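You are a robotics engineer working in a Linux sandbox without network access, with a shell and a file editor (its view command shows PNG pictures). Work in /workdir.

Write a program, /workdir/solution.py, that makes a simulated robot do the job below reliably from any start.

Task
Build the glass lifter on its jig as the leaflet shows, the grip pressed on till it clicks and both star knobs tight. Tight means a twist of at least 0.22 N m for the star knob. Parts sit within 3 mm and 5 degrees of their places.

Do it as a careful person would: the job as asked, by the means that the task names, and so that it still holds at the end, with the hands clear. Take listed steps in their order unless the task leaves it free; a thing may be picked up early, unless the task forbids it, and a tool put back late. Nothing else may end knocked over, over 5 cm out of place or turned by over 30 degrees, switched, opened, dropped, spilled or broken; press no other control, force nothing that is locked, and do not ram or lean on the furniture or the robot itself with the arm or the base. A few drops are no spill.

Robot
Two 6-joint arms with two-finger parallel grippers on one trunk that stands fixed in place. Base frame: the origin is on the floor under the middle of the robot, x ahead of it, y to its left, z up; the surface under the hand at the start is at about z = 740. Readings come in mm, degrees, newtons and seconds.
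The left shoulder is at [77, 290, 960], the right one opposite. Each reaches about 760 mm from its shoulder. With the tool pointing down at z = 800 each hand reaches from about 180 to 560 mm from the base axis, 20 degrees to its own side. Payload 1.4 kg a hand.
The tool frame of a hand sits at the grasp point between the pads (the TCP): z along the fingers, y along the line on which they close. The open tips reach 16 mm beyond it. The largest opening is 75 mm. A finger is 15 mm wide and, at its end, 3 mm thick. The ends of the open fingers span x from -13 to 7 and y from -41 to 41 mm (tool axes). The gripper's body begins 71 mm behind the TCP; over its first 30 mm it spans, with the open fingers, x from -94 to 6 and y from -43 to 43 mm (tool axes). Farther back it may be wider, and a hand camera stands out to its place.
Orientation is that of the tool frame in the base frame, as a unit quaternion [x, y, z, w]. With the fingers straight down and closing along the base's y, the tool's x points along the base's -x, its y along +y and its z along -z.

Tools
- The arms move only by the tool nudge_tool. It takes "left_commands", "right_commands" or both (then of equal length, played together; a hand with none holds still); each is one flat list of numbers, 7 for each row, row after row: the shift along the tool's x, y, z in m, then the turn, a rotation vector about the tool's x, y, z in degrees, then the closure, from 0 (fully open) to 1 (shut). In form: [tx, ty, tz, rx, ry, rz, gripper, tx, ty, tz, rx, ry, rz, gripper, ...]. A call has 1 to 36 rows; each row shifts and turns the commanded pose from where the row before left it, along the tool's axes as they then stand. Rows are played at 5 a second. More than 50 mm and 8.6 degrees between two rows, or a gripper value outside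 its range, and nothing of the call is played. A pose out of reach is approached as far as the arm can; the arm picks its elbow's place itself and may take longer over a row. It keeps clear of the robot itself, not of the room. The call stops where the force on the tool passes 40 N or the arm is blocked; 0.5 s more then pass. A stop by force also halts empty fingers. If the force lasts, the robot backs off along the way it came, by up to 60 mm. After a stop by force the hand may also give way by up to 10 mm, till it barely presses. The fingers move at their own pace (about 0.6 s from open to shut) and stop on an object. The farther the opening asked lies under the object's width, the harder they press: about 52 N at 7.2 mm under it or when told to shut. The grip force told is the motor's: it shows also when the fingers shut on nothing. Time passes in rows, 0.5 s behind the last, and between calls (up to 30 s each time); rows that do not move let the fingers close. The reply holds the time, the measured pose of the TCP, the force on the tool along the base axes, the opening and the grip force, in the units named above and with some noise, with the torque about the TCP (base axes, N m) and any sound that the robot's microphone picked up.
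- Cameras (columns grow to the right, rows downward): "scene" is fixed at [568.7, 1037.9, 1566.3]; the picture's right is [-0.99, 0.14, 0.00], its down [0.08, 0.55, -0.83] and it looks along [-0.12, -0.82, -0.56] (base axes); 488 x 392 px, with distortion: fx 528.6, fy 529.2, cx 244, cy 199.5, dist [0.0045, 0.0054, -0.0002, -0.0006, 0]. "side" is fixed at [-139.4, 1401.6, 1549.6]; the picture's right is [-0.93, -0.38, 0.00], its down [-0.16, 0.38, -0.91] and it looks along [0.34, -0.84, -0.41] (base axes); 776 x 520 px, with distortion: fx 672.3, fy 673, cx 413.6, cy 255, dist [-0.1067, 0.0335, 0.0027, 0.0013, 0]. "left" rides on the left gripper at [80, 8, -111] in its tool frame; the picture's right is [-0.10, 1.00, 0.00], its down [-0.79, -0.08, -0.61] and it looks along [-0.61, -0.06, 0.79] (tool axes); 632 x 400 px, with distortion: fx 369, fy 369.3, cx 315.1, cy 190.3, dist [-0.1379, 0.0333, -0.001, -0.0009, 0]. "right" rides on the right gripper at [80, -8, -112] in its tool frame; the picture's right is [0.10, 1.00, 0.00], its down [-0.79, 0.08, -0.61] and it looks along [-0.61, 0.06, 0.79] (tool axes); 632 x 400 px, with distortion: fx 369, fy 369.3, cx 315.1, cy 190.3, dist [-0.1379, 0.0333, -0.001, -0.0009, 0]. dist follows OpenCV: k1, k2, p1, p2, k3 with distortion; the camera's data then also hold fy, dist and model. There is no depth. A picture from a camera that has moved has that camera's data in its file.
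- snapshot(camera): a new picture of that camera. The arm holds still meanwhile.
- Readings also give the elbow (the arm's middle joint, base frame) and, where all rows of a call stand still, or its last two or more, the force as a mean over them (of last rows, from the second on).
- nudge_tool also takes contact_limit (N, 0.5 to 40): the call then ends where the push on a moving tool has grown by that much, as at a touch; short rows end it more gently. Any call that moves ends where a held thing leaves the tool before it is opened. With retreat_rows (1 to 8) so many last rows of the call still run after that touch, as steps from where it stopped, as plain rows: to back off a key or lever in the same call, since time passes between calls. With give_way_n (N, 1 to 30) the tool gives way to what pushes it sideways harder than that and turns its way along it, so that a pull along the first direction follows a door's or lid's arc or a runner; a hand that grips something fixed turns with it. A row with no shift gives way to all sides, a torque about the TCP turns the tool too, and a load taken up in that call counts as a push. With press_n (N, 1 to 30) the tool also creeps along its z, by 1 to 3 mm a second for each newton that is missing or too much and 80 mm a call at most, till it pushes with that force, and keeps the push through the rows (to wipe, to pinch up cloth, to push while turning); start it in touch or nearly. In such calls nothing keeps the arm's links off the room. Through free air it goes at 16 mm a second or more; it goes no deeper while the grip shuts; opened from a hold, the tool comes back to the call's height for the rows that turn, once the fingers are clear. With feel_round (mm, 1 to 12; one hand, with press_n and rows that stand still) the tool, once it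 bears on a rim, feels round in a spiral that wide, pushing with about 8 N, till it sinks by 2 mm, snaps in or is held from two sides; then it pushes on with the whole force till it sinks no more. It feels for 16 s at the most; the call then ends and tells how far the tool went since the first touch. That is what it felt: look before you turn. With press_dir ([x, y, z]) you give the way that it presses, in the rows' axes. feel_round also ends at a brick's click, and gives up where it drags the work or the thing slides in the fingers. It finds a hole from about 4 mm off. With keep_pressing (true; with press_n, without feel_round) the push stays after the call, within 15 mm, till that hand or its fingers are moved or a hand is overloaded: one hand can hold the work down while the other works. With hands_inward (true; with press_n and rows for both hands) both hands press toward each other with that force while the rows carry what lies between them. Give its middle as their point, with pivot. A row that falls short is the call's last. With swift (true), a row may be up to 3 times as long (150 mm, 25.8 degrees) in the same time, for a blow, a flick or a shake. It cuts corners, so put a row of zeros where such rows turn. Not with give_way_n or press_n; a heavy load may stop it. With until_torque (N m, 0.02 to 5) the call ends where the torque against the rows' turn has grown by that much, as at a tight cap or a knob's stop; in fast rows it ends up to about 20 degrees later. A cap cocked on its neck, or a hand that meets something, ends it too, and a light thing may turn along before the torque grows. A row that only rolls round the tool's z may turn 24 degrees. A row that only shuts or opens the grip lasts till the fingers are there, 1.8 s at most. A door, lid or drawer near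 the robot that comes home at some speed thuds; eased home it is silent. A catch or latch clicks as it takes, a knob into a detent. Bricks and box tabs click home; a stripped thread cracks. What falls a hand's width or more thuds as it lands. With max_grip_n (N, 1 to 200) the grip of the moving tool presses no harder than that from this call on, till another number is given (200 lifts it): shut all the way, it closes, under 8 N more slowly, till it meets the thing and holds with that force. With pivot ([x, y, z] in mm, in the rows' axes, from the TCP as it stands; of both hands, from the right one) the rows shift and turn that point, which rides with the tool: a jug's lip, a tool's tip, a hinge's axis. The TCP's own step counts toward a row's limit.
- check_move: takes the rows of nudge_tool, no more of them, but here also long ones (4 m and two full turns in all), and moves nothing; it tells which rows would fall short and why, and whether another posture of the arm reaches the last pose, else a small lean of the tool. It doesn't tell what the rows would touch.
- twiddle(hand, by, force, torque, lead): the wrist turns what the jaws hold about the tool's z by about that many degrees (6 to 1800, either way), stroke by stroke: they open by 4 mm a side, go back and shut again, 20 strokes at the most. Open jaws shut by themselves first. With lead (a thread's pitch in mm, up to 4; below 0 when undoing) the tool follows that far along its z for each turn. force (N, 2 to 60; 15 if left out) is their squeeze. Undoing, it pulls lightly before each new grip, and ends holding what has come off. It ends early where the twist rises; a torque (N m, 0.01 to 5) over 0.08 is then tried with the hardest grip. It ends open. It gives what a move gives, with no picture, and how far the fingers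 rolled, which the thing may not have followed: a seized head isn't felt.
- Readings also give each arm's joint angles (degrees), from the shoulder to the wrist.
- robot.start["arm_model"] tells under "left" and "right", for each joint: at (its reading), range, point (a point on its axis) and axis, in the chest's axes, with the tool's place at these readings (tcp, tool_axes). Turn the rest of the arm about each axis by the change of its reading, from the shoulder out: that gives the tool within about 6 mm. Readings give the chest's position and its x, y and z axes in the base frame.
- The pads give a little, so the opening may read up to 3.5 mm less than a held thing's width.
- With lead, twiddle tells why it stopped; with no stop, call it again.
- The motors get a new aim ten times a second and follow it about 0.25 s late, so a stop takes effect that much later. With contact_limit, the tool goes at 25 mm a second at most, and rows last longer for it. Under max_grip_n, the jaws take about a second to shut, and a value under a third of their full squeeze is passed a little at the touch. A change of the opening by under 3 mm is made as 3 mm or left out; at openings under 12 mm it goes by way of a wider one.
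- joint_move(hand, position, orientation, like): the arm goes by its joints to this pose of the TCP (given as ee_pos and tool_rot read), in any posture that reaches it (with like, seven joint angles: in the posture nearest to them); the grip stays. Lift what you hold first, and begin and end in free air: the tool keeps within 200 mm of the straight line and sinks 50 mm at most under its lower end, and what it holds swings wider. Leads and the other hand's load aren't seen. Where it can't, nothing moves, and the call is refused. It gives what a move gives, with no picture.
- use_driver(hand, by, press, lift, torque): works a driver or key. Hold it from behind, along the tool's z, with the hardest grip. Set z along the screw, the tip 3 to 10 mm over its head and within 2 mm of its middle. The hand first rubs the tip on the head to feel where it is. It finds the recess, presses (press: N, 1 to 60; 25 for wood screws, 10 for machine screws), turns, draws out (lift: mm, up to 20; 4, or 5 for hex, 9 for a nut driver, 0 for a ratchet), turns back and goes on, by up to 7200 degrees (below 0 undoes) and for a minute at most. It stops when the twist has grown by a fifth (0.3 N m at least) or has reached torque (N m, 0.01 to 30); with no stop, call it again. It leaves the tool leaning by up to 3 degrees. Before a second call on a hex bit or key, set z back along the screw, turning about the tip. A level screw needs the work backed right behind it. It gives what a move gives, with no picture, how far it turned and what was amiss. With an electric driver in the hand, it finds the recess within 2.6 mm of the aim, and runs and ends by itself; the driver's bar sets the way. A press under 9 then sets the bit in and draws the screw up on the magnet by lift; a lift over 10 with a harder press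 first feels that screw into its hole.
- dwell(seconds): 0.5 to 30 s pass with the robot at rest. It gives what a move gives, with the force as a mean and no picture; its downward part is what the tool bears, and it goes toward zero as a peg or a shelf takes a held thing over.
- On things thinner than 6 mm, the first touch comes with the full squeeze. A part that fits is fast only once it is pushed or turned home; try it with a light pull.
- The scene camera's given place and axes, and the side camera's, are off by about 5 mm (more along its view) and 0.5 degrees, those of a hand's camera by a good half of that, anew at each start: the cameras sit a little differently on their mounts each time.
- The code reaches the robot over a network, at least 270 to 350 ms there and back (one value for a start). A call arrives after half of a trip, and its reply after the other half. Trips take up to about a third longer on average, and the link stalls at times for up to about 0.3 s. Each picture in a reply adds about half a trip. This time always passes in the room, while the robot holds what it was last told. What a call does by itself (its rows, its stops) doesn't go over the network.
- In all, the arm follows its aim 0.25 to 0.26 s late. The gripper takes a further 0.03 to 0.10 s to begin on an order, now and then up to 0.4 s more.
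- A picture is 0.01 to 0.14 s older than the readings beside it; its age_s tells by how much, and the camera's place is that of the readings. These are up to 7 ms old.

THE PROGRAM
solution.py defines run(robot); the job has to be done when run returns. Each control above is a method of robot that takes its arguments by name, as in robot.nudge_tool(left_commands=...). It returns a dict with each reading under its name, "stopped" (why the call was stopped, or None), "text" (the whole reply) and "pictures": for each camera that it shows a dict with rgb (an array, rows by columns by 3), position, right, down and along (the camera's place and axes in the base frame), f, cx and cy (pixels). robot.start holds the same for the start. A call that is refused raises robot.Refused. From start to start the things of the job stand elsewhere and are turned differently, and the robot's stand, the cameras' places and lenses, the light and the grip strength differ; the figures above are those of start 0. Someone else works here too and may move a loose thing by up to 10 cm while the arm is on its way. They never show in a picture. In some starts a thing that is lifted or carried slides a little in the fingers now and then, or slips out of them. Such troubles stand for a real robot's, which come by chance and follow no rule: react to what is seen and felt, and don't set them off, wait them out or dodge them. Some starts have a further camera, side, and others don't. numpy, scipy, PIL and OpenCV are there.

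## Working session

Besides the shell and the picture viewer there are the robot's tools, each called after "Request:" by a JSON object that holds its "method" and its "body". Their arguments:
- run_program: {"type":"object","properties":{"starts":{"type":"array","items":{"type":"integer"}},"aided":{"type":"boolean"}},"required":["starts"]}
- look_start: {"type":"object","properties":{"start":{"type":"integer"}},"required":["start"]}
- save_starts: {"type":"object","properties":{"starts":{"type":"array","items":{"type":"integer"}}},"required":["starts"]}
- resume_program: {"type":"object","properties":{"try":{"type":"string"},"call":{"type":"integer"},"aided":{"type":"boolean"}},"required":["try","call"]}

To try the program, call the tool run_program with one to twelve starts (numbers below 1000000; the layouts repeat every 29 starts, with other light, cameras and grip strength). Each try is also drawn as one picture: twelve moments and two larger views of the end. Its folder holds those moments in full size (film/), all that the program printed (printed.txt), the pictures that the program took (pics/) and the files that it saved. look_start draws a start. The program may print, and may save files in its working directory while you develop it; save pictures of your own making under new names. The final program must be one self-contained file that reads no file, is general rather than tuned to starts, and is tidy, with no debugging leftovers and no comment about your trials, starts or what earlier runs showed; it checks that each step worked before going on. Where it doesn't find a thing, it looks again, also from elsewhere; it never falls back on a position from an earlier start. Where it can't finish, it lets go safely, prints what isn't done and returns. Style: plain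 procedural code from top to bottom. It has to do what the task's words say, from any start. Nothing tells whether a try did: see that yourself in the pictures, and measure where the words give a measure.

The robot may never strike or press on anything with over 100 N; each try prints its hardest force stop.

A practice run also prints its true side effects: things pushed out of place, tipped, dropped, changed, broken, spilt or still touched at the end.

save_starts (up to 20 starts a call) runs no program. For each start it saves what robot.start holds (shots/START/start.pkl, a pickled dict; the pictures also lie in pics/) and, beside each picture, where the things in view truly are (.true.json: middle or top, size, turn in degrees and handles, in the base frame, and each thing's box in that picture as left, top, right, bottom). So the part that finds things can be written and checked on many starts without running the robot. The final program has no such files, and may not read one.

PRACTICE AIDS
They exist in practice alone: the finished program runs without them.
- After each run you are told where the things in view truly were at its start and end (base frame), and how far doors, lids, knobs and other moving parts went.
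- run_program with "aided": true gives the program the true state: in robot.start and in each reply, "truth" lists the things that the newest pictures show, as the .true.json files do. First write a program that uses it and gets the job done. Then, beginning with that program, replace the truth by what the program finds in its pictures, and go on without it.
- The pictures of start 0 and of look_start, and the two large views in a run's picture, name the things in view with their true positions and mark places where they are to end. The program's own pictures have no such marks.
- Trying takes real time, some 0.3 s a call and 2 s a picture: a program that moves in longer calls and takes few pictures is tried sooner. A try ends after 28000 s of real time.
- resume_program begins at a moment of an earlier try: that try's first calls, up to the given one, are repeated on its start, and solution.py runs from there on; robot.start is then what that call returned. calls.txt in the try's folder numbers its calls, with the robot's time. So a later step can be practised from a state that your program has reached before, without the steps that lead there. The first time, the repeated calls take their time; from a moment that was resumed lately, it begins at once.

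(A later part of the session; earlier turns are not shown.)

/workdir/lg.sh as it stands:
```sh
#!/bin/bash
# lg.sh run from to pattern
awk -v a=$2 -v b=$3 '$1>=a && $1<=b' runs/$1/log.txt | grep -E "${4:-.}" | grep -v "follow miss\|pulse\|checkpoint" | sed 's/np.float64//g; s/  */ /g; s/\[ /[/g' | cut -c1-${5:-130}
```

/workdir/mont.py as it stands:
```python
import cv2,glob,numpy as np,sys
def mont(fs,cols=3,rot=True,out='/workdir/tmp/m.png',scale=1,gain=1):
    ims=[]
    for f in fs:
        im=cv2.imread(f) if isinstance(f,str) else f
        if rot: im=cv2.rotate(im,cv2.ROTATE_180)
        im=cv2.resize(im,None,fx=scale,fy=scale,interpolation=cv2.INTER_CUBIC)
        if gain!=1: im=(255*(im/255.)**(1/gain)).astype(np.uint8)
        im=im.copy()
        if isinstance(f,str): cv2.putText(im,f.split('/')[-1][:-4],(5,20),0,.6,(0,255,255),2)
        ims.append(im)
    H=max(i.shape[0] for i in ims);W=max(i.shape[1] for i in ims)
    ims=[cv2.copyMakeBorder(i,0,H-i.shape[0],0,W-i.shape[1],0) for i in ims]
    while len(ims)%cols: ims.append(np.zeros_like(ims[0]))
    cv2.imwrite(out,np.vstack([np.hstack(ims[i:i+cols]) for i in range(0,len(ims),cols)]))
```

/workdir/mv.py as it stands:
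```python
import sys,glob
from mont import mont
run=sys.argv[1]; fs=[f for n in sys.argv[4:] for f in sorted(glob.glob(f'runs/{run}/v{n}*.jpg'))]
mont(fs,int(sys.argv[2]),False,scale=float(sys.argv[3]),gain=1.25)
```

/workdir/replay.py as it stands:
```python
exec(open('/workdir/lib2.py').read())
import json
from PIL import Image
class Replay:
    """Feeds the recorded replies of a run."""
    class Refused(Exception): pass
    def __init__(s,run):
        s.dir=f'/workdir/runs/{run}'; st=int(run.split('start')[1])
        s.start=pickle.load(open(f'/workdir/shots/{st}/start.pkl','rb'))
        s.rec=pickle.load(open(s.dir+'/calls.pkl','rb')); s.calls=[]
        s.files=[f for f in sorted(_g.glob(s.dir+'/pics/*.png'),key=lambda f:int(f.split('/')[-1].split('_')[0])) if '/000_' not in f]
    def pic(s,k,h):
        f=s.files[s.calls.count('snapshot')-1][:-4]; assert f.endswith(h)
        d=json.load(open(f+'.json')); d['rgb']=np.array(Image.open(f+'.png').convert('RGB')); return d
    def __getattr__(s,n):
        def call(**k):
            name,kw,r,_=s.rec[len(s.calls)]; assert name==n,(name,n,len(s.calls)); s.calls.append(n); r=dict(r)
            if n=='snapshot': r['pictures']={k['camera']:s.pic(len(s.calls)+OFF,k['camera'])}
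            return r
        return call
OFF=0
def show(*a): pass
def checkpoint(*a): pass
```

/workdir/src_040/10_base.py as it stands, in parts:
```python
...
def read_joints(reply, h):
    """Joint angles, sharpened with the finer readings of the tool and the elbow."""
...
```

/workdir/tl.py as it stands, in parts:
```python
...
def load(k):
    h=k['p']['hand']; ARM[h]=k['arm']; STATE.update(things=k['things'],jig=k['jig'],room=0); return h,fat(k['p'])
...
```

Request:
{"method": "run_program", "body": {"starts": [207,208,210,211,212,216,218,220,221,222,223,224]}}

```text
start 207: the program ran to its end; ended at 1432 s after 524 calls; force stops 0; side effects: none; picture: runs/040_start207/film.png
truly, at the start (base frame, mm): suction pad middle [323.0, 336.0, 763.0], turned -139.0 degrees; coil spring middle [597.0, 110.0, 747.0], turned -178.0 degrees; suction pad middle [324.0, -245.0, 763.0], turned -84.0 degrees; coil spring middle [550.0, -147.0, 747.0], turned 5.0 degrees; lifter body middle [301.0, 1.0, 766.0], turned -84.0 degrees; handle grip middle [435.0, -439.0, 747.0], turned 6.0 degrees; star knob middle [514.0, 320.0, 749.0], turned -49.0 degrees; star knob middle [518.0, -318.0, 749.0], turned -130.0 degrees
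truly, at the end (base frame, mm): suction pad middle [454.0, 98.0, 775.0], turned 88.0 degrees; coil spring middle [453.0, 91.0, 766.0], turned -164.0 degrees; suction pad middle [455.0, -155.0, 775.0], turned -91.0 degrees; coil spring middle [454.0, -149.0, 766.0], turned -9.0 degrees; lifter body middle [454.0, -29.0, 785.0], turned -90.0 degrees; handle grip middle [454.0, -29.0, 805.0], turned 90.0 degrees; star knob middle [454.0, 91.0, 794.0], turned -82.0 degrees; star knob middle [455.0, -149.0, 794.0], turned 151.0 degrees
slipped grip 28.1 [ 439.46 -430.57  786.56] [ 439.46 -430.57  786.56]
awry [-0.02  0.05  6.82 -1.51  0.18 -0.11] 0.95
The glass lifter is built: the grip has clicked and both knobs are tight.
time 1432.3

start 208: the program ran to its end; ended at 1704 s after 647 calls; force stops 0; side effects: none; picture: runs/040_start208/film.png
truly, at the start (base frame, mm): suction pad middle [351.0, 194.0, 763.0], turned 135.0 degrees; coil spring middle [534.0, 307.0, 747.0], turned -175.0 degrees; suction pad middle [283.0, -368.0, 763.0], turned -22.0 degrees; coil spring middle [480.0, -370.0, 747.0], turned 65.0 degrees; lifter body middle [316.0, -105.0, 766.0], turned -85.0 degrees; handle grip middle [387.0, -514.0, 747.0], turned -125.0 degrees; star knob middle [473.0, 188.0, 749.0], turned 52.0 degrees; star knob middle [578.0, -356.0, 749.0], turned 79.0 degrees
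truly, at the end (base frame, mm): suction pad middle [454.0, -2.0, 775.0], turned 87.0 degrees; coil spring middle [452.0, -10.0, 766.0], turned -177.0 degrees; suction pad middle [454.0, -255.0, 775.0], turned -90.0 degrees; lifter body middle [454.0, -129.0, 785.0], turned -90.0 degrees; handle grip middle [454.0, -129.0, 805.0], turned -90.0 degrees; star knob middle [453.0, -9.0, 794.0], turned 4.0 degrees; star knob middle [454.0, -249.0, 794.0], turned 65.0 degrees
The glass lifter is built: the grip has clicked and both knobs are tight.
time 1704.2

start 210: the program ran to its end; ended at 2685 s after 1016 calls; force stops 0; side effects: none; picture: runs/040_start210/film.png
truly, at the start (base frame, mm): suction pad middle [437.0, 325.0, 763.0], turned 6.0 degrees; coil spring middle [665.0, 51.0, 747.0], turned 130.0 degrees; suction pad middle [529.0, -378.0, 763.0], turned 130.0 degrees; coil spring middle [427.0, -219.0, 747.0], turned 101.0 degrees; lifter body middle [401.0, -17.0, 766.0], turned -89.0 degrees; handle grip middle [654.0, -379.0, 747.0], turned -89.0 degrees; star knob middle [568.0, 313.0, 749.0], turned 83.0 degrees; star knob middle [362.0, -307.0, 749.0], turned -65.0 degrees
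truly, at the end (base frame, mm): suction pad middle [555.0, 45.0, 775.0], turned 90.0 degrees; coil spring middle [555.0, 40.0, 766.0], turned 72.0 degrees; suction pad middle [557.0, -207.0, 775.0], turned -94.0 degrees; coil spring middle [559.0, -201.0, 766.0], turned 74.0 degrees; lifter body middle [557.0, -81.0, 785.0], turned -89.0 degrees; handle grip middle [557.0, -81.0, 805.0], turned -90.0 degrees; star knob middle [555.0, 38.0, 794.0], turned 1.0 degrees; star knob middle [557.0, -201.0, 794.0], turned -84.0 degrees
slipped pad 6.5 [549.74  51.8  793.03] [547.34  51.99 810.91]
awry [12.24 -0.01 18.26  0.27  1.01  0.72] 0.94
slipped pad 0.0 [428.75 318.51 793.05] [546.58 136.91 811.12]
found pad [542.89 188.87 739.84] 0.28
slipped grip flipped 0.0 [ 459.57 -355.78  759.89] [ 457.38 -355.03  777.56]
found grip [ 492.44 -362.43  740.54] 0.36
slipped grip 0.0 [ 403.55 -198.78  789.97] [ 443.87 -189.81  825.68]
found grip [ 424.27 -175.39  739.61] 0.28
The glass lifter is built: the grip has clicked and both knobs are tight.
time 2684.5

start 211: the program ran to its end; ended at 1466 s after 509 calls; force stops 0; side effects: none; picture: runs/040_start211/film.png
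truly, at the start (base frame, mm): suction pad middle [316.0, 276.0, 763.0], turned 47.0 degrees; coil spring middle [546.0, 285.0, 747.0], turned -21.0 degrees; suction pad middle [336.0, -334.0, 763.0], turned 152.0 degrees; coil spring middle [479.0, -493.0, 747.0], turned -25.0 degrees; lifter body middle [317.0, -43.0, 766.0], turned -88.0 degrees; handle grip middle [491.0, -366.0, 747.0], turned -72.0 degrees; star knob middle [396.0, 166.0, 749.0], turned 94.0 degrees; star knob middle [577.0, -262.0, 749.0], turned 119.0 degrees; leaflet middle [728.0, -70.0, 873.0], turned -89.0 degrees
truly, at the end (base frame, mm): suction pad middle [453.0, 47.0, 775.0], turned 86.0 degrees; coil spring middle [453.0, 42.0, 766.0], turned -24.0 degrees; suction pad middle [456.0, -206.0, 775.0], turned -92.0 degrees; coil spring middle [455.0, -200.0, 766.0], turned -44.0 degrees; lifter body middle [455.0, -79.0, 785.0], turned -89.0 degrees; handle grip middle [455.0, -79.0, 805.0], turned 91.0 degrees; star knob middle [453.0, 41.0, 794.0], turned 127.0 degrees; star knob middle [456.0, -199.0, 794.0], turned -27.0 degrees
The glass lifter is built: the grip has clicked and both knobs are tight.
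time 1465.6

start 212: the program ran to its end; ended at 1406 s after 501 calls; force stops 0; side effects: none; picture: runs/040_start212/film.png
truly, at the start (base frame, mm): suction pad middle [558.0, 255.0, 763.0], turned -26.0 degrees; coil spring middle [389.0, 149.0, 747.0], turned 81.0 degrees; suction pad middle [264.0, -448.0, 763.0], turned -58.0 degrees; coil spring middle [413.0, -381.0, 747.0], turned -139.0 degrees; lifter body middle [270.0, -148.0, 766.0], turned -91.0 degrees; handle grip middle [473.0, -313.0, 747.0], turned -100.0 degrees; star knob middle [338.0, 234.0, 749.0], turned -109.0 degrees; star knob middle [505.0, -439.0, 749.0], turned -92.0 degrees; leaflet middle [611.0, -129.0, 873.0], turned -91.0 degrees
truly, at the end (base frame, mm): suction pad middle [403.0, 47.0, 775.0], turned 87.0 degrees; coil spring middle [402.0, 42.0, 766.0], turned 78.0 degrees; suction pad middle [406.0, -206.0, 775.0], turned -92.0 degrees; coil spring middle [405.0, -201.0, 766.0], turned -140.0 degrees; lifter body middle [404.0, -79.0, 785.0], turned -89.0 degrees; handle grip middle [404.0, -79.0, 805.0], turned -89.0 degrees; star knob middle [403.0, 41.0, 794.0], turned -151.0 degrees; star knob middle [406.0, -200.0, 794.0], turned -172.0 degrees
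The glass lifter is built: the grip has clicked and both knobs are tight.
time 1405.7

start 216: the program ran to its end; ended at 1370 s after 485 calls; force stops 0; side effects: none; picture: runs/040_start216/film.png
truly, at the start (base frame, mm): suction pad middle [322.0, 203.0, 763.0], turned 62.0 degrees; coil spring middle [551.0, 84.0, 747.0], turned -63.0 degrees; suction pad middle [284.0, -413.0, 763.0], turned -164.0 degrees; coil spring middle [526.0, -173.0, 747.0], turned 126.0 degrees; lifter body middle [261.0, -101.0, 766.0], turned 96.0 degrees; handle grip middle [472.0, -438.0, 747.0], turned 146.0 degrees; star knob middle [497.0, -23.0, 749.0], turned 170.0 degrees; star knob middle [414.0, -570.0, 749.0], turned 79.0 degrees; leaflet middle [702.0, -49.0, 873.0], turned -94.0 degrees
truly, at the end (base frame, mm): suction pad middle [405.0, -4.0, 775.0], turned 89.0 degrees; coil spring middle [403.0, -10.0, 766.0], turned -65.0 degrees; suction pad middle [406.0, -258.0, 775.0], turned -92.0 degrees; coil spring middle [405.0, -251.0, 766.0], turned 167.0 degrees; lifter body middle [406.0, -131.0, 785.0], turned 90.0 degrees; handle grip middle [406.0, -131.0, 805.0], turned -90.0 degrees; star knob middle [405.0, -10.0, 794.0], turned 149.0 degrees; star knob middle [406.0, -251.0, 794.0], turned 54.0 degrees
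The glass lifter is built: the grip has clicked and both knobs are tight.
time 1369.5

start 218: the program ran to its end; ended at 1452 s after 531 calls; force stops 0; side effects: none; picture: runs/040_start218/film.png
truly, at the start (base frame, mm): suction pad middle [372.0, 185.0, 763.0], turned 174.0 degrees; coil spring middle [568.0, -50.0, 747.0], turned 178.0 degrees; suction pad middle [335.0, -498.0, 763.0], turned -102.0 degrees; coil spring middle [584.0, -314.0, 747.0], turned -116.0 degrees; lifter body middle [312.0, -85.0, 766.0], turned -85.0 degrees; handle grip middle [459.0, -402.0, 747.0], turned 96.0 degrees; star knob middle [564.0, 245.0, 749.0], turned -93.0 degrees; star knob middle [371.0, -389.0, 749.0], turned 86.0 degrees
truly, at the end (base frame, mm): suction pad middle [455.0, -5.0, 775.0], turned 89.0 degrees; coil spring middle [453.0, -11.0, 766.0], turned -123.0 degrees; suction pad middle [455.0, -258.0, 775.0], turned -92.0 degrees; coil spring middle [454.0, -252.0, 766.0], turned -112.0 degrees; lifter body middle [455.0, -131.0, 785.0], turned -90.0 degrees; handle grip middle [455.0, -131.0, 805.0], turned -90.0 degrees; star knob middle [455.0, -12.0, 794.0], turned -162.0 degrees; star knob middle [456.0, -251.0, 794.0], turned 55.0 degrees
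The glass lifter is built: the grip has clicked and both knobs are tight.
time 1451.4

start 220: the program ran to its end; ended at 1548 s after 556 calls; force stops 0; side effects: none; picture: runs/040_start220/film.png
truly, at the start (base frame, mm): suction pad middle [380.0, 363.0, 763.0], turned 79.0 degrees; coil spring middle [618.0, 278.0, 747.0], turned -170.0 degrees; suction pad middle [462.0, -421.0, 763.0], turned 40.0 degrees; coil spring middle [441.0, -218.0, 747.0], turned -41.0 degrees; lifter body middle [354.0, 30.0, 766.0], turned -82.0 degrees; handle grip middle [654.0, -359.0, 747.0], turned -76.0 degrees; star knob middle [691.0, 310.0, 749.0], turned -149.0 degrees; star knob middle [536.0, -245.0, 749.0], turned -44.0 degrees
truly, at the end (base frame, mm): suction pad middle [505.0, 147.0, 775.0], turned 90.0 degrees; coil spring middle [504.0, 141.0, 766.0], turned -169.0 degrees; suction pad middle [505.0, -107.0, 775.0], turned -91.0 degrees; coil spring middle [504.0, -100.0, 766.0], turned -117.0 degrees; lifter body middle [505.0, 20.0, 785.0], turned -90.0 degrees; handle grip middle [505.0, 20.0, 805.0], turned -90.0 degrees; star knob middle [505.0, 140.0, 794.0], turned -123.0 degrees; star knob middle [505.0, -100.0, 794.0], turned -68.0 degrees
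The glass lifter is built: the grip has clicked and both knobs are tight.
time 1548.3

start 221: the program ran to its end; ended at 1984 s after 768 calls; force stops 0; side effects: none; picture: runs/040_start221/film.png
truly, at the start (base frame, mm): suction pad middle [407.0, 160.0, 763.0], turned -129.0 degrees; coil spring middle [623.0, 201.0, 747.0], turned 59.0 degrees; suction pad middle [379.0, -426.0, 763.0], turned -137.0 degrees; coil spring middle [609.0, -183.0, 747.0], turned 169.0 degrees; lifter body middle [364.0, -146.0, 766.0], turned -96.0 degrees; handle grip middle [703.0, -460.0, 747.0], turned 57.0 degrees; star knob middle [479.0, 328.0, 749.0], turned 145.0 degrees; star knob middle [543.0, -498.0, 749.0], turned 19.0 degrees
truly, at the end (base frame, mm): suction pad middle [504.0, -3.0, 775.0], turned 89.0 degrees; coil spring middle [502.0, -10.0, 766.0], turned 74.0 degrees; suction pad middle [506.0, -256.0, 775.0], turned -93.0 degrees; coil spring middle [505.0, -250.0, 766.0], turned 153.0 degrees; lifter body middle [505.0, -130.0, 785.0], turned -89.0 degrees; handle grip middle [505.0, -130.0, 805.0], turned 91.0 degrees; star knob middle [504.0, -10.0, 794.0], turned 63.0 degrees; star knob middle [507.0, -250.0, 794.0], turned 5.0 degrees
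slipped pad 6.4 [400.18 170.55 790.84] [492.65 220.84 794.86]
awry [-1.43 -0.08 28.46 -0.63  0.17 -0.86] 0.93
The glass lifter is built: the grip has clicked and both knobs are tight.
time 1984.3

start 222: the program ran to its end; ended at 1923 s after 755 calls; force stops 0; side effects: none; picture: runs/040_start222/film.png
truly, at the start (base frame, mm): suction pad middle [454.0, 238.0, 763.0], turned 11.0 degrees; coil spring middle [556.0, 159.0, 747.0], turned -68.0 degrees; suction pad middle [500.0, -378.0, 763.0], turned -92.0 degrees; coil spring middle [359.0, -399.0, 747.0], turned -9.0 degrees; lifter body middle [387.0, -62.0, 766.0], turned -88.0 degrees; handle grip middle [448.0, -509.0, 747.0], turned -61.0 degrees; star knob middle [601.0, 291.0, 749.0], turned 163.0 degrees; star knob middle [657.0, -129.0, 749.0], turned 16.0 degrees
truly, at the end (base frame, mm): suction pad middle [554.0, 47.0, 777.0], turned 86.0 degrees; coil spring middle [552.0, 42.0, 767.0], turned -73.0 degrees; suction pad middle [556.0, -206.0, 777.0], turned -91.0 degrees; coil spring middle [554.0, -200.0, 767.0], turned -101.0 degrees; lifter body middle [554.0, -80.0, 786.0], turned 91.0 degrees; handle grip middle [555.0, -80.0, 806.0], turned -90.0 degrees; star knob middle [554.0, 41.0, 795.0], turned 96.0 degrees; star knob middle [556.0, -199.0, 795.0], turned -172.0 degrees
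The glass lifter is built: the grip has clicked and both knobs are tight.
time 1922.9

start 223: the program ran to its end; ended at 2288 s after 919 calls; force stops 0; side effects: none; picture: runs/040_start223/film.png
truly, at the start (base frame, mm): suction pad middle [389.0, 214.0, 763.0], turned -105.0 degrees; coil spring middle [326.0, 338.0, 747.0], turned -126.0 degrees; suction pad middle [418.0, -320.0, 763.0], turned -69.0 degrees; coil spring middle [491.0, -435.0, 747.0], turned 83.0 degrees; lifter body middle [339.0, -62.0, 766.0], turned -87.0 degrees; handle grip middle [689.0, -347.0, 747.0], turned -151.0 degrees; star knob middle [575.0, 257.0, 749.0], turned 116.0 degrees; star knob middle [598.0, -186.0, 749.0], turned -99.0 degrees
truly, at the end (base frame, mm): suction pad middle [543.0, -1.0, 781.0], turned 54.0 degrees; coil spring middle [538.0, -5.0, 771.0], turned -178.0 degrees; suction pad middle [395.0, -206.0, 766.0], turned -128.0 degrees; coil spring middle [399.0, -201.0, 757.0], turned 54.0 degrees; lifter body middle [469.0, -105.0, 783.0], turned -126.0 degrees; handle grip middle [469.0, -106.0, 803.0], turned -126.0 degrees; star knob middle [539.0, -8.0, 799.0], turned 61.0 degrees; star knob middle [399.0, -202.0, 785.0], turned -169.0 degrees
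Not finished: a knob does not come tight. Not mounted: none of the parts found.
time 2288.0

start 224: the program ran to its end; ended at 1462 s after 520 calls; force stops 0; side effects: none; picture: runs/040_start224/film.png
truly, at the start (base frame, mm): suction pad middle [290.0, 219.0, 763.0], turned 33.0 degrees; coil spring middle [351.0, 115.0, 747.0], turned 14.0 degrees; suction pad middle [303.0, -451.0, 763.0], turned -92.0 degrees; coil spring middle [349.0, -341.0, 747.0], turned 114.0 degrees; lifter body middle [293.0, -96.0, 766.0], turned -85.0 degrees; handle grip middle [691.0, -359.0, 747.0], turned 125.0 degrees; star knob middle [538.0, 244.0, 749.0], turned -156.0 degrees; star knob middle [503.0, -370.0, 749.0], turned 128.0 degrees; leaflet middle [706.0, -3.0, 873.0], turned -98.0 degrees
truly, at the end (base frame, mm): suction pad middle [455.0, 46.0, 775.0], turned 89.0 degrees; coil spring middle [456.0, 39.0, 766.0], turned -62.0 degrees; suction pad middle [456.0, -207.0, 775.0], turned -93.0 degrees; coil spring middle [456.0, -201.0, 766.0], turned 111.0 degrees; lifter body middle [456.0, -81.0, 785.0], turned -90.0 degrees; handle grip middle [456.0, -81.0, 805.0], turned -90.0 degrees; star knob middle [455.0, 40.0, 794.0], turned 164.0 degrees; star knob middle [457.0, -201.0, 794.0], turned 91.0 degrees
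The glass lifter is built: the grip has clicked and both knobs are tight.
time 1462.1
```

```bash
cd /workdir; grep -n checkpoint runs/040_start223/log.txt | cut -c1-50; ./lg.sh 040_start223 380 920 "knob|stroke|tighten|##" 150 | head -120
```

```text
36: 30   87.1 checkpoint survey
37: 30   87.1 checkpoint gather
85: 63  190.4 checkpoint pad0
129: 92  255.3 checkpoint pad1
168:113  310.9 checkpoint spring0
211:137  370.1 checkpoint spring1
244:156  420.7 checkpoint body0
316:204  548.3 checkpoint grip0
328:213  569.2 checkpoint clicked
416:262  666.5 checkpoint knob0
586:414 1079.2 checkpoint tight0
716:487 1224.3 checkpoint knob1
846:601 1584.0 checkpoint tight1
380 992.2 left stroke 40.8 -0.01 [-2.3, 1.1, 0.8] [0.58 1.14 -1.91 -0.67 0.2 -0.59]
383 999.4 left knob 16 [119.3 -1.79 33.52] 0.54 0.86
387 1012.2 left stroke 40.8 0.06 [0.3, 0.4, 0.7] [1.15 0.5 1.43 -0.42 0.31 -0.6 ]
390 1019.3 left knob 17 [119.47 -2.11 32.89] 1.34 0.9
396 1035.0 left stroke 41.1 0.25 [-3.3, 0.5, -1.2] [1.32 -0.72 3.11 -0.88 -0.2 -2.08]
399 1042.1 left knob 18 [118.98 -1.27 33.13] -4.24 0.9
402 1053.6 left stroke 40.8 0.28 [-0.5, -0.8, 1.9] [0.92 0.5 2.51 -0.62 0.04 -2.31]
405 1060.8 left knob 19 [119.1 -1.43 32.99] -25.71 0.93
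408 1067.3 left tighten 0.5 0.18 0.3 40.5
409 1069.0 left tighten 0.65 0.06 0.5 40.5
410 1070.6 left tighten 0.8 0.14 0.63 40.5
414 1079.2 plan knob -1 1.34 right 16.0 False
417 1091.9 right look knob [0.39 -1.63 0.04 -0.03 -0.15 -0.61] 0.87 115
419 1095.5 right look knob [1.64 2.34 -0.13 -0.16 -0.27 -0.19] 0.94 127
428 1112.2 right held knob 40.5 [-0.15 0.14 1.59 -0.21 -0.05 0.68] 0.96 105
430 1118.2 right held knob 40.5 [-0.02 -0. 0.01 -0.01 0.02 0. ] 0.9 99
433 1125.2 right held knob 40.5 [0.01 -0. 0.02 -0.02 0.03 -0. ] 0.95 104
436 1129.3 right held knob 40.5 [0.02 0. 0. -0.02 0.01 -0.01] 0.93 101
441 1140.7 right held knob 40.5 [-0.04 -0.02 0. -0. 0.02 -0.01] 0.94 102
444 1146.9 right held knob 40.5 [0.02 -0.01 0.02 -0.01 0. 0.01] 0.95 103
449 1153.9 right held knob 40.5 [-0. 0. -0. -0.01 -0. 0.02] 0.94 102
454 1164.9 right held knob 40.5 [-0.01 0. -0.01 0. -0.04 -0.01] 0.95 103
457 1171.4 right held knob 40.5 [0.01 -0. 0.02 -0.01 0.01 0. ] 0.95 103
464 1181.5 right held knob 40.5 [0.02 0.01 -0. -0.01 -0.02 0.01] 0.95 104
469 1192.5 right held knob 40.5 [-0.01 -0.02 0.01 -0. 0.01 -0.02] 0.94 102
472 1198.9 right held knob 40.5 [-0. -0. 0.01 0.01 0.01 -0. ] 0.94 102
479 1208.6 right held knob 40.5 [0.01 0. 0.01 0.01 -0.02 -0. ] 0.94 102
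482 1212.7 right held knob 40.5 [0.02 0.02 -0.01 0. -0.03 0.01] 0.96 104
487 1224.3 knob placed [-0.6 -0.1 0.8 -0.2 0.8 -23.8] 0.89 116
487 1224.3 strokes right 0 462.0 180.0
489 1231.7 right knob 0 [-120.43 -0.65 41.78] 0.0 0.83
492 1246.7 right stroke 40.5 0.03 [-1.0, 0.2, -0.1] [2.3 -4.3 0.69 -0.55 0.05 -0.47]
495 1255.7 right knob 1 [-120.13 -0.51 40.94] 1.58 0.84
499 1270.4 right stroke 40.1 0.05 [-2.0, 0.1, -0.4] [0.48 -0.15 0.42 -0.22 0.09 -0.6 ]
502 1279.2 right knob 2 [-119.99 -0.78 40.17] -0.85 0.84
505 1292.2 right stroke 40.5 0.05 [-0.4, -0.1, 1.2] [-0.12 -0.24 0.24 -0.23 0.23 -0.58]
508 1300.9 right knob 3 [-119.86 -0.98 39.83] -0.38 0.84
511 1313.9 right stroke 40.5 0.02 [0.3, -0.6, 1.2] [-0.02 -0.17 0.74 -0.26 0.09 -0.71]
514 1322.6 right knob 4 [-120.06 -1.26 39.1 ] 0.42 0.85
517 1335.5 right stroke 40.5 0.04 [0.2, -0.2, 1.2] [-0.92 -0.09 0.57 -0.39 0.13 -0.95]
520 1344.2 right knob 5 [-119.91 -1.15 38.51] 0.43 0.84
523 1357.3 right stroke 40.1 0.04 [-1.2, 0.3, 1.9] [-0.21 0.6 -0.07 -0.53 0.07 -1.11]
526 1366.1 right knob 6 [-119.59 -1.27 37.75] 0.1 0.88
530 1380.5 right stroke 40.5 0.05 [-1.8, 0.3, 0.7] [-0.34 -0.09 -0.01 -0.63 0. -1.14]
533 1389.2 right knob 7 [-119.73 -1.11 37.29] 1.52 0.79
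536 1402.5 right stroke 40.5 0.03 [-2.0, 0.2, -0.3] [0.23 0.54 0.79 -0.59 -0.04 -1.13]
539 1411.3 right knob 8 [-120.09 -1.54 36.8 ] 0.34 0.86
542 1424.4 right stroke 40.5 0.05 [0.7, 0.6, 1.0] [-0.97 0.15 0.5 -0.6 0.13 -1.4 ]
545 1433.1 right knob 9 [-119.95 -1.18 36.37] 0.36 0.83
551 1450.7 right stroke 40.5 0.03 [-2.0, -0.8, -0.1] [0.47 -0.9 0.34 -1.18 -0.06 -1.12]
554 1459.5 right knob 10 [-121.75 -1.88 35.59] 0.63 0.84
558 1474.1 right stroke 40.5 0.02 [-1.0, 1.7, 0.3] [-0.53 -1.89 -0.58 -1.17 0.14 -1.44]
561 1483.0 right knob 11 [-121.32 -1.48 35.11] 0.68 0.82
567 1500.5 right stroke 40.5 0.05 [-1.5, 1.7, 0.9] [1.14 -3.23 0.95 -1.45 -0.24 -1.31]
570 1509.5 right knob 12 [-120.98 -1.38 34.67] -0.36 0.88
577 1526.3 right stroke 26.9 0.04 [0.1, -0.2, 3.5] [28.98 -9.2 -2.63 -5.7 -4.66 -61.5 ]
580 1533.3 right knob 13 [-121.05 -1.52 34.13] -1.39 0.87
583 1547.2 right stroke 40.1 0.2 [0.8, 0.0, 1.6] [0.28 -4.08 0.61 -0.44 0.33 -1.67]
586 1556.1 right knob 14 [-121.01 -1.45 34.13] 23.57 0.87
592 1567.1 right tighten 0.5 0.17 0.3 39.8
593 1568.8 right tighten 0.65 0.41 0.38 39.8
594 1570.4 right tighten 0.8 0.59 0.48 39.8
595 1572.1 right tighten 0.95 1.1 0.6 39.8
596 1573.7 right tighten 1.1 1.6 0.57 39.8
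597 1575.4 right tighten 1.25 2.07 0.65 39.8
601 1584.0 strokes left 16 391.29 128.57
604 1597.8 left knob 0 [119.48 -2.08 32.27] 0.0 0.9
612 1619.5 left stroke 20.1 0.02 [-0.4, -0.7, -1.8] [-0.28 10.36 -0.86 -0.52 0.41 -12.96]
615 1626.3 left knob 1 [120.7 3.41 32.87] -25.71 0.14
621 1637.5 left tighten 0.5 0.04 0.02 0.0
622 1639.2 left tighten 0.65 0.48 0.02 0.0
623 1640.8 left tighten 0.8 1.39 0.05 0.0
624 1642.5 left tighten 0.95 1.83 0.01 0.0
625 1644.1 left tighten 1.1 3.1 0.03 0.0
626 1645.8 left tighten 1.25 4.2 0.04 0.0
627 1647.4 left tighten 1.25 4.22 0.0 0.0
628 1649.1 left tighten 1.25 4.19 0.01 0.0
629 1650.7 left tighten 1.25 3.98 0.01 0.0
630 1652.4 left tighten 1.25 3.95 0.0 0.0
631 1654.0 left tighten 1.25 3.83 0.06 0.0
632 1655.7 left tighten 1.25 4.18 -0.02 0.0
636 1662.7 left knob 2 [121.29 0.66 32.38] 0.0 0.14
643 1677.0 left stroke 0.0 -0.02 [0.3, -1.0, 0.6] [-12.51 -18.65 -2.81 -0.17 4.42 -118.41]
646 1680.7 left knob 3 [122.35 -3.14 33.42] -25.71 0.14
652 1692.2 left tighten 0.5 1.93 0.03 0.0
653 1693.8 left tighten 0.65 3.02 0.04 0.0
654 1695.5 left tighten 0.8 3.89 0.05 0.0
655 1697.1 left tighten 0.95 4.79 0.01 0.0
656 1698.8 left tighten 1.1 5.77 0.03 0.0
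657 1700.4 left tighten 1.25 6.95 0.02 0.0
658 1702.1 left tighten 1.25 6.71 0.02 0.0
659 1703.8 left tighten 1.25 6.78 0.05 0.0
663 1710.6 left knob 4 [116.59 -2.56 31.66] 0.0 0.17
669 1729.1 left stroke 0.0 -0.03 [-2.5, 1.3, 0.0] [4.27 -2.05 -1.05 -0.39 -0.63 0.16]
672 1736.2 left knob 5 [116.78 -6.66 32.35] -25.71 0.17
678 1747.4 left tighten 0.5 2.02 0.02 0.0
679 1749.1 left tighten 0.65 3.51 -0.04 0.0
680 1750.7 left tighten 0.8 4.16 0.02 0.0
681 1752.4 left tighten 0.95 5.14 0.03 0.0
682 1754.1 left tighten 1.1 5.98 0.03 0.0
683 1755.7 left tighten 1.25 6.64 0.01 0.0
684 1757.4 left tighten 1.25 6.69 -0.02 0.0
685 1759.0 left tighten 1.25 6.83 0.02 0.0
689 1765.7 left knob 6 [123.12 -4.83 32.51] 0.0 0.11
695 1783.3 left stroke 0.0 0.0 [-2.4, 0.7, -0.8] [2.88 0.51 3.04 -0.29 -0.22 0.37]
698 1790.4 left knob 7 [125.01 -5.57 32.38] -25.71 0.18
704 1801.6 left tighten 0.5 2.34 0.0 0.0
705 1803.2 left tighten 0.65 3.05 0.03 0.0
706 1804.9 left tighten 0.8 3.92 0.03 0.0
707 1806.6 left tighten 0.95 4.99 0.04 0.0
708 1808.2 left tighten 1.1 5.55 0.05 0.0
709 1809.9 left tighten 1.25 6.6 0.03 0.0
710 1811.5 left tighten 1.25 6.37 0.03 0.0
711 1813.2 left tighten 1.25 6.63 0.02 0.0
715 1819.8 left knob 8 [121.04 -5.76 33.09] 0.0 0.17
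721 1837.7 left stroke 0.0 -0.01 [-2.5, 1.4, -0.5] [-0.97 2.62 3.58 0.08 0.49 0.27]
724 1844.8 left knob 9 [122.31 -4.71 32.95] -25.71 0.13
728 1853.2 left tighten 0.5 2.07 0.0 0.0
729 1854.9 left tighten 0.65 2.74 0.01 0.0
730 1856.6 left tighten 0.8 3.53 0.03 0.0
```

View /workdir/runs/040_start223/film.png

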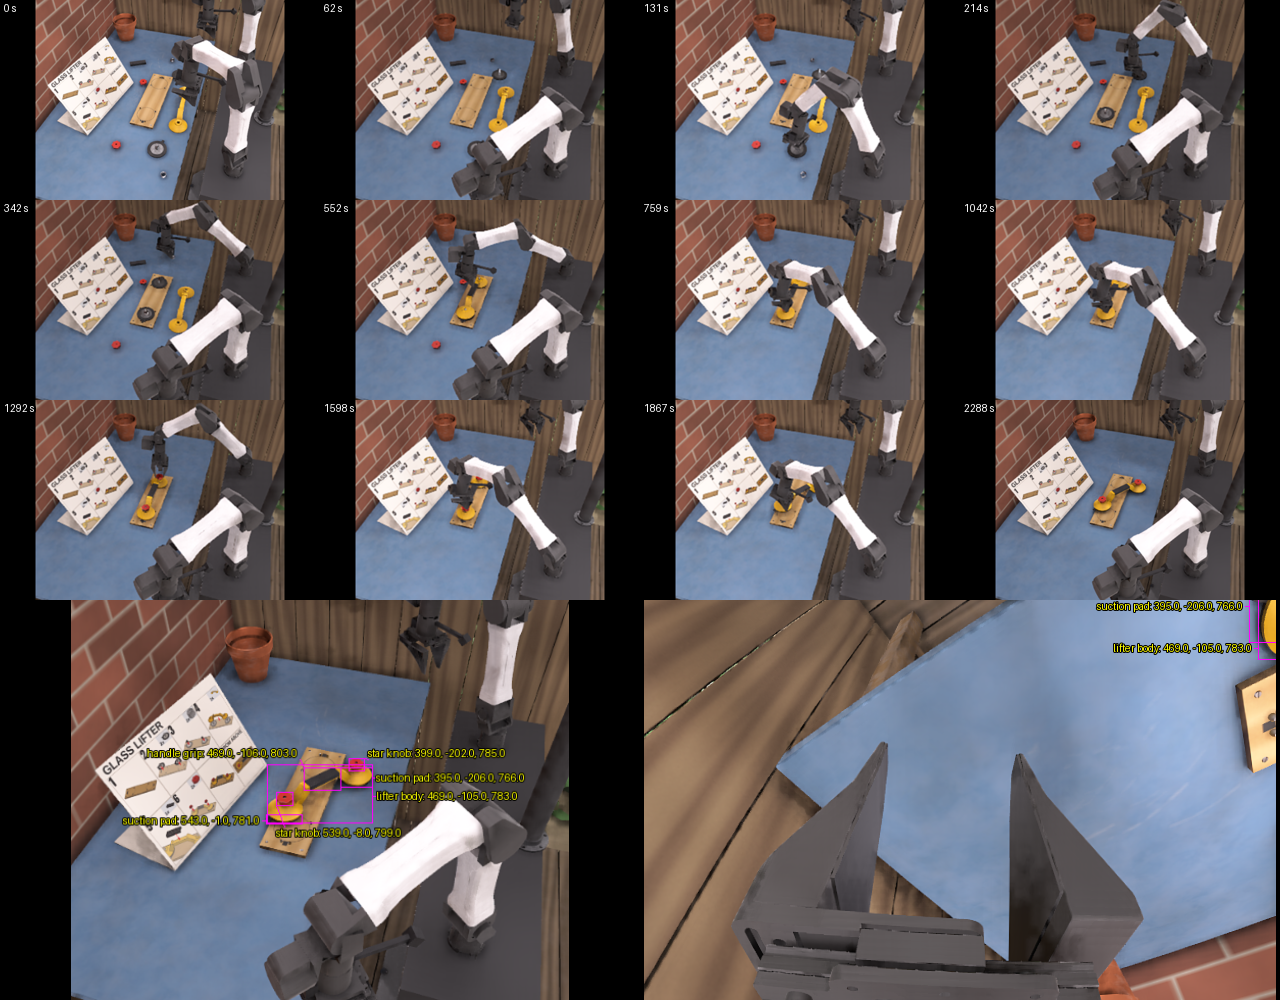

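```bash
cd /workdir && awk '$1>=597 && $1<=616' runs/040_start223/log.txt | sed 's/np.float64//g; s/  */ /g; s/\[ /[/g' | cut -c1-190; echo; awk '$1>=570 && $1<=580' runs/040_start223/log.txt | sed 's/np.float64//g; s/  */ /g; s/\[ /[/g' | cut -c1-190; rm -f tmp/m.png; python mv.py 040_start223 3 0.45 604_knob 615_knob 636_knob 570_knob 580_knob 586_knob
```

```text
597 1575.4 right tighten 1.25 2.07 0.65 39.8
601 1584.0 right follow miss [0.03 0.16 0.5 -0.51 -0.08 0.02] [-0. -1. -1. 1. 0. 0.] 14
601 1584.0 checkpoint tight1
601 1584.0 strokes left 16 391.29 128.57
601 1584.0 right route 1 9.0
602 1591.5 right follow miss [-0.08 -0.83 0. -0.36 0.4 -0.06] [-1. -1. 1. 1. -0.2 -1. ] 27
602 1591.5 left route 1 0.0
603 1597.8 left follow miss [-0.1 0.06 -0.16 0.57 0.15 -0.1 ] [-1. 1. -1. 0. 1. 1.] 27
604 1597.8 left jig [-2.42 -0.81 1.02 -0.12 -0.21 0.03] 0.81 343
604 1597.8 left work [-0.04 -0.11 -0.03 0.01 0.03 0.08] 0.83 286
604 1597.8 left knob 0 [119.48 -2.08 32.27] 0.0 0.9
605 1602.4 left follow miss [0.13 0.74 -3.04 1.34 0.12 -0.03] [-0.9 1. 1. -1. -0. 1. ] 12
606 1603.9 left pulse [0. 0.44 0.6 0.59 -0.65 -0.34] -> [0.12 2. -0.5 1.2 -0.7 -0.43]
607 1605.3 left pulse [0. -0.89 -0.5 0.48 0. -0.2 ] -> [0.05 -0.11 -2.02 0.64 -0. -0.19]
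608 1606.8 left pulse [0. 0. 0. 0.89 0. -0.2 ] -> [-0.03 0.22 -1.6 1.38 0.08 -0.09]
609 1608.3 left pulse [0. 0.4 0.65 0.34 0. 0.34] -> [-0.08 1.88 -0.03 0.55 0.03 0.5 ]
611 1612.9 reply nudge_tool ['stopped in row 22 (left hand): the held thing left the tool; the commanded pose is now the measured one']
611 1618.2 left stopped: stopped in row 22 (left hand): the held thing left the tool; the commanded pose is now the measured one
612 1618.2 reply joint_move ['stopped (left hand): the held thing left the tool; the commanded pose is now the measured one']
612 1619.5 left follow miss [-1.37 -0.1 -0.18 -3.26 2.58 14.46] [0.1 1. -1. 1. -1. -1. ] 25
612 1619.5 left stroke 20.1 0.02 [-0.4, -0.7, -1.8] [-0.28 10.36 -0.86 -0.52 0.41 -12.96]
614 1626.3 left follow miss [0.85 -0.26 -0.86 2.28 2.03 1.52] [-0.1 1. -1. 1. 1. 1. ] 22
615 1626.3 left jig [-4.01 1.48 -0.87 -0.54 0.55 -0.61] 0.15 48
615 1626.3 left knob 1 [120.7 3.41 32.87] -25.71 0.14
616 1629.0 left pulse [-1.02 0.89 0. -1.26 -2.05 0.53] -> [-0.01 0.49 -1.04 0.86 0.07 0.93]

570 1509.5 right jig [-0.38 -0.57 0.6 0.49 -0.57 -0.27] 0.63 235
570 1509.5 right work [-0.36 -0.53 0.01 -0.02 0. -0.05] 0.51 154
570 1509.5 right knob 12 [-120.98 -1.38 34.67] -0.36 0.88
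571 1512.3 right pulse [0.55 -0.22 0. 0. 0.77 0.56] -> [0.3 -0.11 -0.04 0.07 0.87 0.71]
572 1513.7 right pulse [0.23 -0.12 0. 0. 0. 0. ] -> [-0.01 -0.02 -0.04 0.02 -0.02 -0. ]
573 1515.2 right pulse [0.38 0. 0. 0. -0.58 0. ] -> [0.08 -0.02 0.06 -0.1 -0.65 -0.01]
574 1516.6 right pulse [0.33 0. 0. 0. 0. 0. ] -> [-0.02 -0. -0.03 0.07 -0.01 0.01]
576 1519.7 reply nudge_tool ['stopped in row 21 (right hand): the held thing left the tool; the commanded pose is now the measured one']
576 1525.2 right stopped: stopped in row 21 (right hand): the held thing left the tool; the commanded pose is now the measured one
577 1526.3 right follow miss [3.53 9.16 -16.16 13.29 3.52 58.06] [-0.4 -1. 1. -1. -0. -1. ] 32
577 1526.3 right stroke 26.9 0.04 [0.1, -0.2, 3.5] [28.98 -9.2 -2.63 -5.7 -4.66 -61.5 ]
579 1533.3 right follow miss [-0.15 -0.54 0.68 -0.4 0.14 -1.17] [0.3 -1. 1. -1. -0. 1. ] 23
580 1533.3 right jig [0.51 -0.29 0.81 0.94 -0.65 -0.2 ] 0.62 231
580 1533.3 right work [-0.26 -0.41 0.01 -0.01 -0. 0.02] 0.43 134
580 1533.3 right knob 13 [-121.05 -1.52 34.13] -1.39 0.87
```

View /workdir/tmp/m.png

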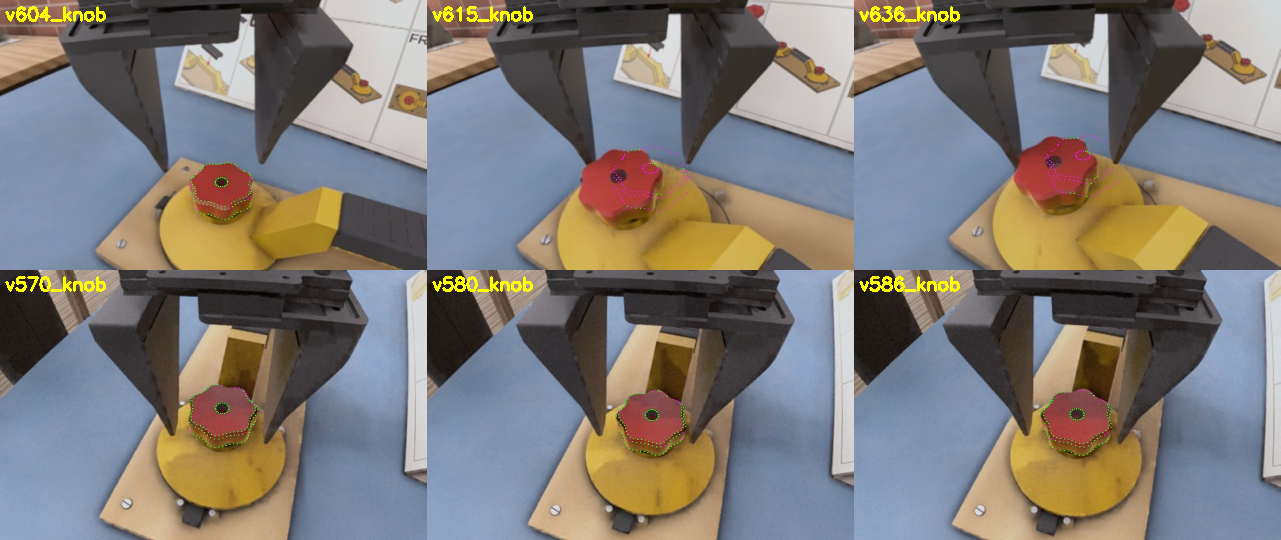

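```bash
cd /workdir && cat > u2.py <<'EOF'
exec(open('tl.py').read())
C=pickle.load(open('runs/040_start223/calls.pkl','rb'))
for i in list(range(602,613)):
    n,k,r,aim=C[i]; nxt=C[i+1][3]
    print(i+1,n,'aim',nxt['left'].round(1),'q',read_joints(r,'left').round(1),r['left_width'])
for i in list(range(569,578)):
    n,k,r,aim=C[i]; nxt=C[i+1][3]
    print(i+1,n,'aim',nxt['right'].round(1),'q',read_joints(r,'right').round(1),r['right_width'])
# all runs: error of the other joints against the aim's elbow
rows=[]
for d in sorted(glob.glob('runs/040_*')+glob.glob('runs/037_*')):
    C=pickle.load(open(d+'/calls.pkl','rb'))
    for i in range(len(C)-1):
        n,k,r,aim=C[i]
        if n!='nudge_tool' or r['stopped']: continue
        h='left' if 'left_commands' in k else 'right'; a=C[i+1][3][h]; q=read_joints(r,h)
        rows.append([a[2],*np.abs(q-a)])
R=np.array(rows)
for lo in range(-66,-36,2):
    s=(R[:,0]>=lo)&(R[:,0]<lo+2)
    if s.sum(): print(lo,s.sum(),np.median(R[s,1:],0).round(2),np.percentile(R[s,1:],90,axis=0).round(1))
EOF
python u2.py; python - <<'EOF'
import pickle,glob
s=pickle.load(open(glob.glob('/workdir/shots/*/start.pkl')[0],'rb'))
print([ (j['at'],j['range']) for j in s['arm_model']['left']['joints']] if 'joints' in s['arm_model']['left'] else s['arm_model']['left'].keys())
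EOF
```

```text
603 nudge_tool aim [-30.4  62.1 -49.3 -19.7  13.6  62.6] q [-30.6  62.7 -48.9 -19.4  13.8  62.7] 53.4
dict_keys(['at', 'range', 'point', 'axis', 'slides', 'tcp', 'tool_axes'])Traceback (most recent call last):
  File "/workdir/u2.py", line 5, in <module>
    print(i+1,n,'aim',nxt['left'].round(1),'q',read_joints(r,'left').round(1),r['left_width'])
                                               ~~~~~~~~~~~^^^^^^^^^^
  File "/workdir/src/10_base.py", line 189, in read_joints
    r = np.array(reply[h + '_joint angles'])[[0, 1, 3, 4, 5, 6]] - [0, 0, 90, 90, 90, 0]
                 ~~~~~^^^^^^^^^^^^^^^^^^^^^
KeyError: 'left_joint angles'
```

```bash
cd /workdir && for s in 207 208 210 211 212 216 218 220 221 222 223 224; do echo "== $s"; ./lg.sh 040_start$s 0 2000 "strokes|stopped:" 90; done; echo; ./lg.sh 040_start222 280 760 " knob [0-9]|stroke|tighten|placed" 120 | tail -48
```

```text
== 207
247 607.9 strokes left 0 426.0 180.0
332 894.9 left stopped: stopped in row 29 (left hand): the held thing left the tool; the c
391 1015.1 strokes right 0 474.0 180.0
499 1363.2 strokes left 0 426.0 180.0
509 1397.1 left stopped: stopped in row 28 (left hand): the held thing left the tool; the 
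== 208
230 603.0 strokes right 8 483.0 180.0
513 1293.0 strokes right 0 456.0 180.0
604 1601.2 right stopped: stopped in row 22 (right hand): the held thing left the tool; th
621 1635.5 strokes right 8 483.0 180.0
== 210
123 351.6 left stopped: stopped in row 16 (left hand): the held thing left the tool; the c
406 1160.4 right stopped: stopped in row 11 (right hand): the held thing left the tool; th
453 1321.8 right stopped: stopped in row 7 (right hand): the held thing left the tool; the
548 1534.5 strokes right 16 436.29 128.57
726 2004.3 strokes left 23 371.57 77.14
970 2580.1 left stopped: stopped in row 13 (left hand): the held thing left the tool; the 
992 2619.6 strokes right 16 436.29 128.57
== 211
228 597.6 strokes left 8 417.0 180.0
372 1036.0 strokes right 0 465.0 180.0
470 1364.8 right stopped: stopped in row 18 (right hand): the held thing left the tool; th
485 1394.8 strokes left 8 417.0 180.0
== 212
234 585.4 strokes left 0 414.0 180.0
374 993.8 strokes right 0 468.0 180.0
476 1337.1 strokes left 0 414.0 180.0
485 1369.8 left stopped: stopped in row 20 (left hand): the held thing left the tool; the 
== 216
250 620.3 strokes right 0 456.0 180.0
372 998.4 strokes right 0 486.0 180.0
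467 1316.2 strokes right 0 456.0 180.0
== 218
253 617.7 strokes right 0 459.0 180.0
395 1033.7 strokes right 8 489.0 180.0
508 1390.1 strokes right 0 459.0 180.0
== 220
281 711.9 strokes right 8 471.0 180.0
437 1168.1 strokes left 0 432.0 180.0
534 1481.6 strokes right 8 471.0 180.0
== 221
414 1002.8 strokes right 23 460.29 128.57
442 1088.7 right stopped: stopped in row 9 (right hand): the held thing left the tool; the
647 1602.2 strokes right 0 456.0 180.0
743 1923.2 strokes right 23 460.29 128.57
== 222
272 692.1 strokes left 23 368.57 77.14
552 1371.0 strokes right 8 465.0 180.0
666 1730.9 strokes left 35 394.29 128.57
729 1870.4 left stopped: stopped in row 19 (left hand): the held thing left the tool; the 
== 223
262 666.5 strokes left 16 391.29 128.57
487 1224.3 strokes right 0 462.0 180.0
576 1525.2 right stopped: stopped in row 21 (right hand): the held thing left the tool; th
601 1584.0 strokes left 16 391.29 128.57
611 1618.2 left stopped: stopped in row 22 (left hand): the held thing left the tool; the 
642 1675.9 left stopped: stopped in row 5 (left hand): the held thing left the tool; the c
== 224
266 674.3 strokes right 0 465.0 180.0
345 958.4 right stopped: stopped in row 30 (right hand): the held thing left the tool; the
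398 1074.6 strokes left 0 414.0 180.0
477 1355.7 left stopped: stopped in row 21 (left hand): the held thing left the tool; the 
494 1388.9 strokes right 0 465.0 180.0

681 1776.9 left tighten 0.5 0.12 0.22 40.2
682 1778.5 left tighten 0.65 0.42 0.35 40.2
683 1780.2 left tighten 0.8 0.46 0.29 40.2
684 1781.8 left tighten 0.95 0.71 0.36 39.8
685 1783.4 left tighten 1.1 0.87 0.44 39.8
686 1785.1 left tighten 1.25 0.52 0.58 39.8
687 1786.7 left tighten 1.25 0.55 0.58 39.8
688 1788.5 left tighten 1.25 0.63 0.52 39.8
689 1790.2 left tighten 1.25 0.45 0.49 39.8
690 1791.9 left tighten 1.25 0.57 0.59 39.8
691 1793.5 left tighten 1.25 0.49 0.44 39.8
692 1795.1 left tighten 1.25 0.53 0.54 39.8
693 1796.8 left tighten 1.25 0.46 0.52 39.8
694 1798.4 left tighten 1.25 0.42 0.51 39.8
698 1803.7 left knob 2 [119.32 3.03 34.05] 0.0 0.9
702 1816.8 left stroke 41.0 0.12 [-1.7, 0.2, -0.6] [0.33 4.14 1.89 0.2 0.2 -0.77]
705 1824.3 left knob 3 [119.19 3.1 34.08] 25.2 0.9
709 1832.0 left tighten 0.5 0.27 0.22 40.6
710 1833.7 left tighten 0.65 0.11 0.23 40.6
711 1835.3 left tighten 0.8 0.22 0.36 40.6
712 1837.0 left tighten 0.95 0.44 0.41 40.2
713 1838.6 left tighten 1.1 1.01 0.47 40.2
714 1840.2 left tighten 1.25 1.56 0.48 40.2
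715 1841.9 left tighten 1.25 1.34 0.49 40.2
716 1843.5 left tighten 1.25 1.89 0.37 40.2
717 1845.1 left tighten 1.25 1.01 0.47 40.2
718 1846.8 left tighten 1.25 0.42 0.49 40.2
719 1848.4 left tighten 1.25 0.45 0.47 40.2
720 1850.0 left tighten 1.25 0.33 0.53 40.2
721 1851.7 left tighten 1.25 0.39 0.46 40.2
722 1853.3 left tighten 1.25 0.43 0.59 40.2
726 1859.3 left knob 4 [119.52 2.28 33.77] 0.0 0.92
730 1871.5 left stroke 0.0 0.0 [-0.1, 0.7, 0.6] [9.2 -28.01 13.56 -4.83 -2.62 -17.55]
733 1878.5 left knob 5 [119.55 2.3 33.73] -25.35 0.93
737 1886.5 left tighten 0.5 0.25 0.31 40.6
738 1888.2 left tighten 0.65 0.21 0.27 40.6
739 1889.8 left tighten 0.8 0.28 0.39 40.6
740 1891.4 left tighten 0.95 0.47 0.44 40.6
741 1893.1 left tighten 1.1 0.72 0.5 40.6
742 1894.7 left tighten 1.25 1.3 0.53 40.2
743 1896.4 left tighten 1.25 1.1 0.56 40.2
744 1898.0 left tighten 1.25 1.08 0.51 40.2
745 1899.6 left tighten 1.25 0.97 0.54 40.2
746 1901.3 left tighten 1.25 0.88 0.57 40.2
747 1902.9 left tighten 1.25 1.65 0.5 40.2
748 1904.5 left tighten 1.25 1.76 0.49 40.2
749 1906.2 left tighten 1.25 1.49 0.45 40.2
750 1907.8 left tighten 1.25 0.43 0.63 40.2
```

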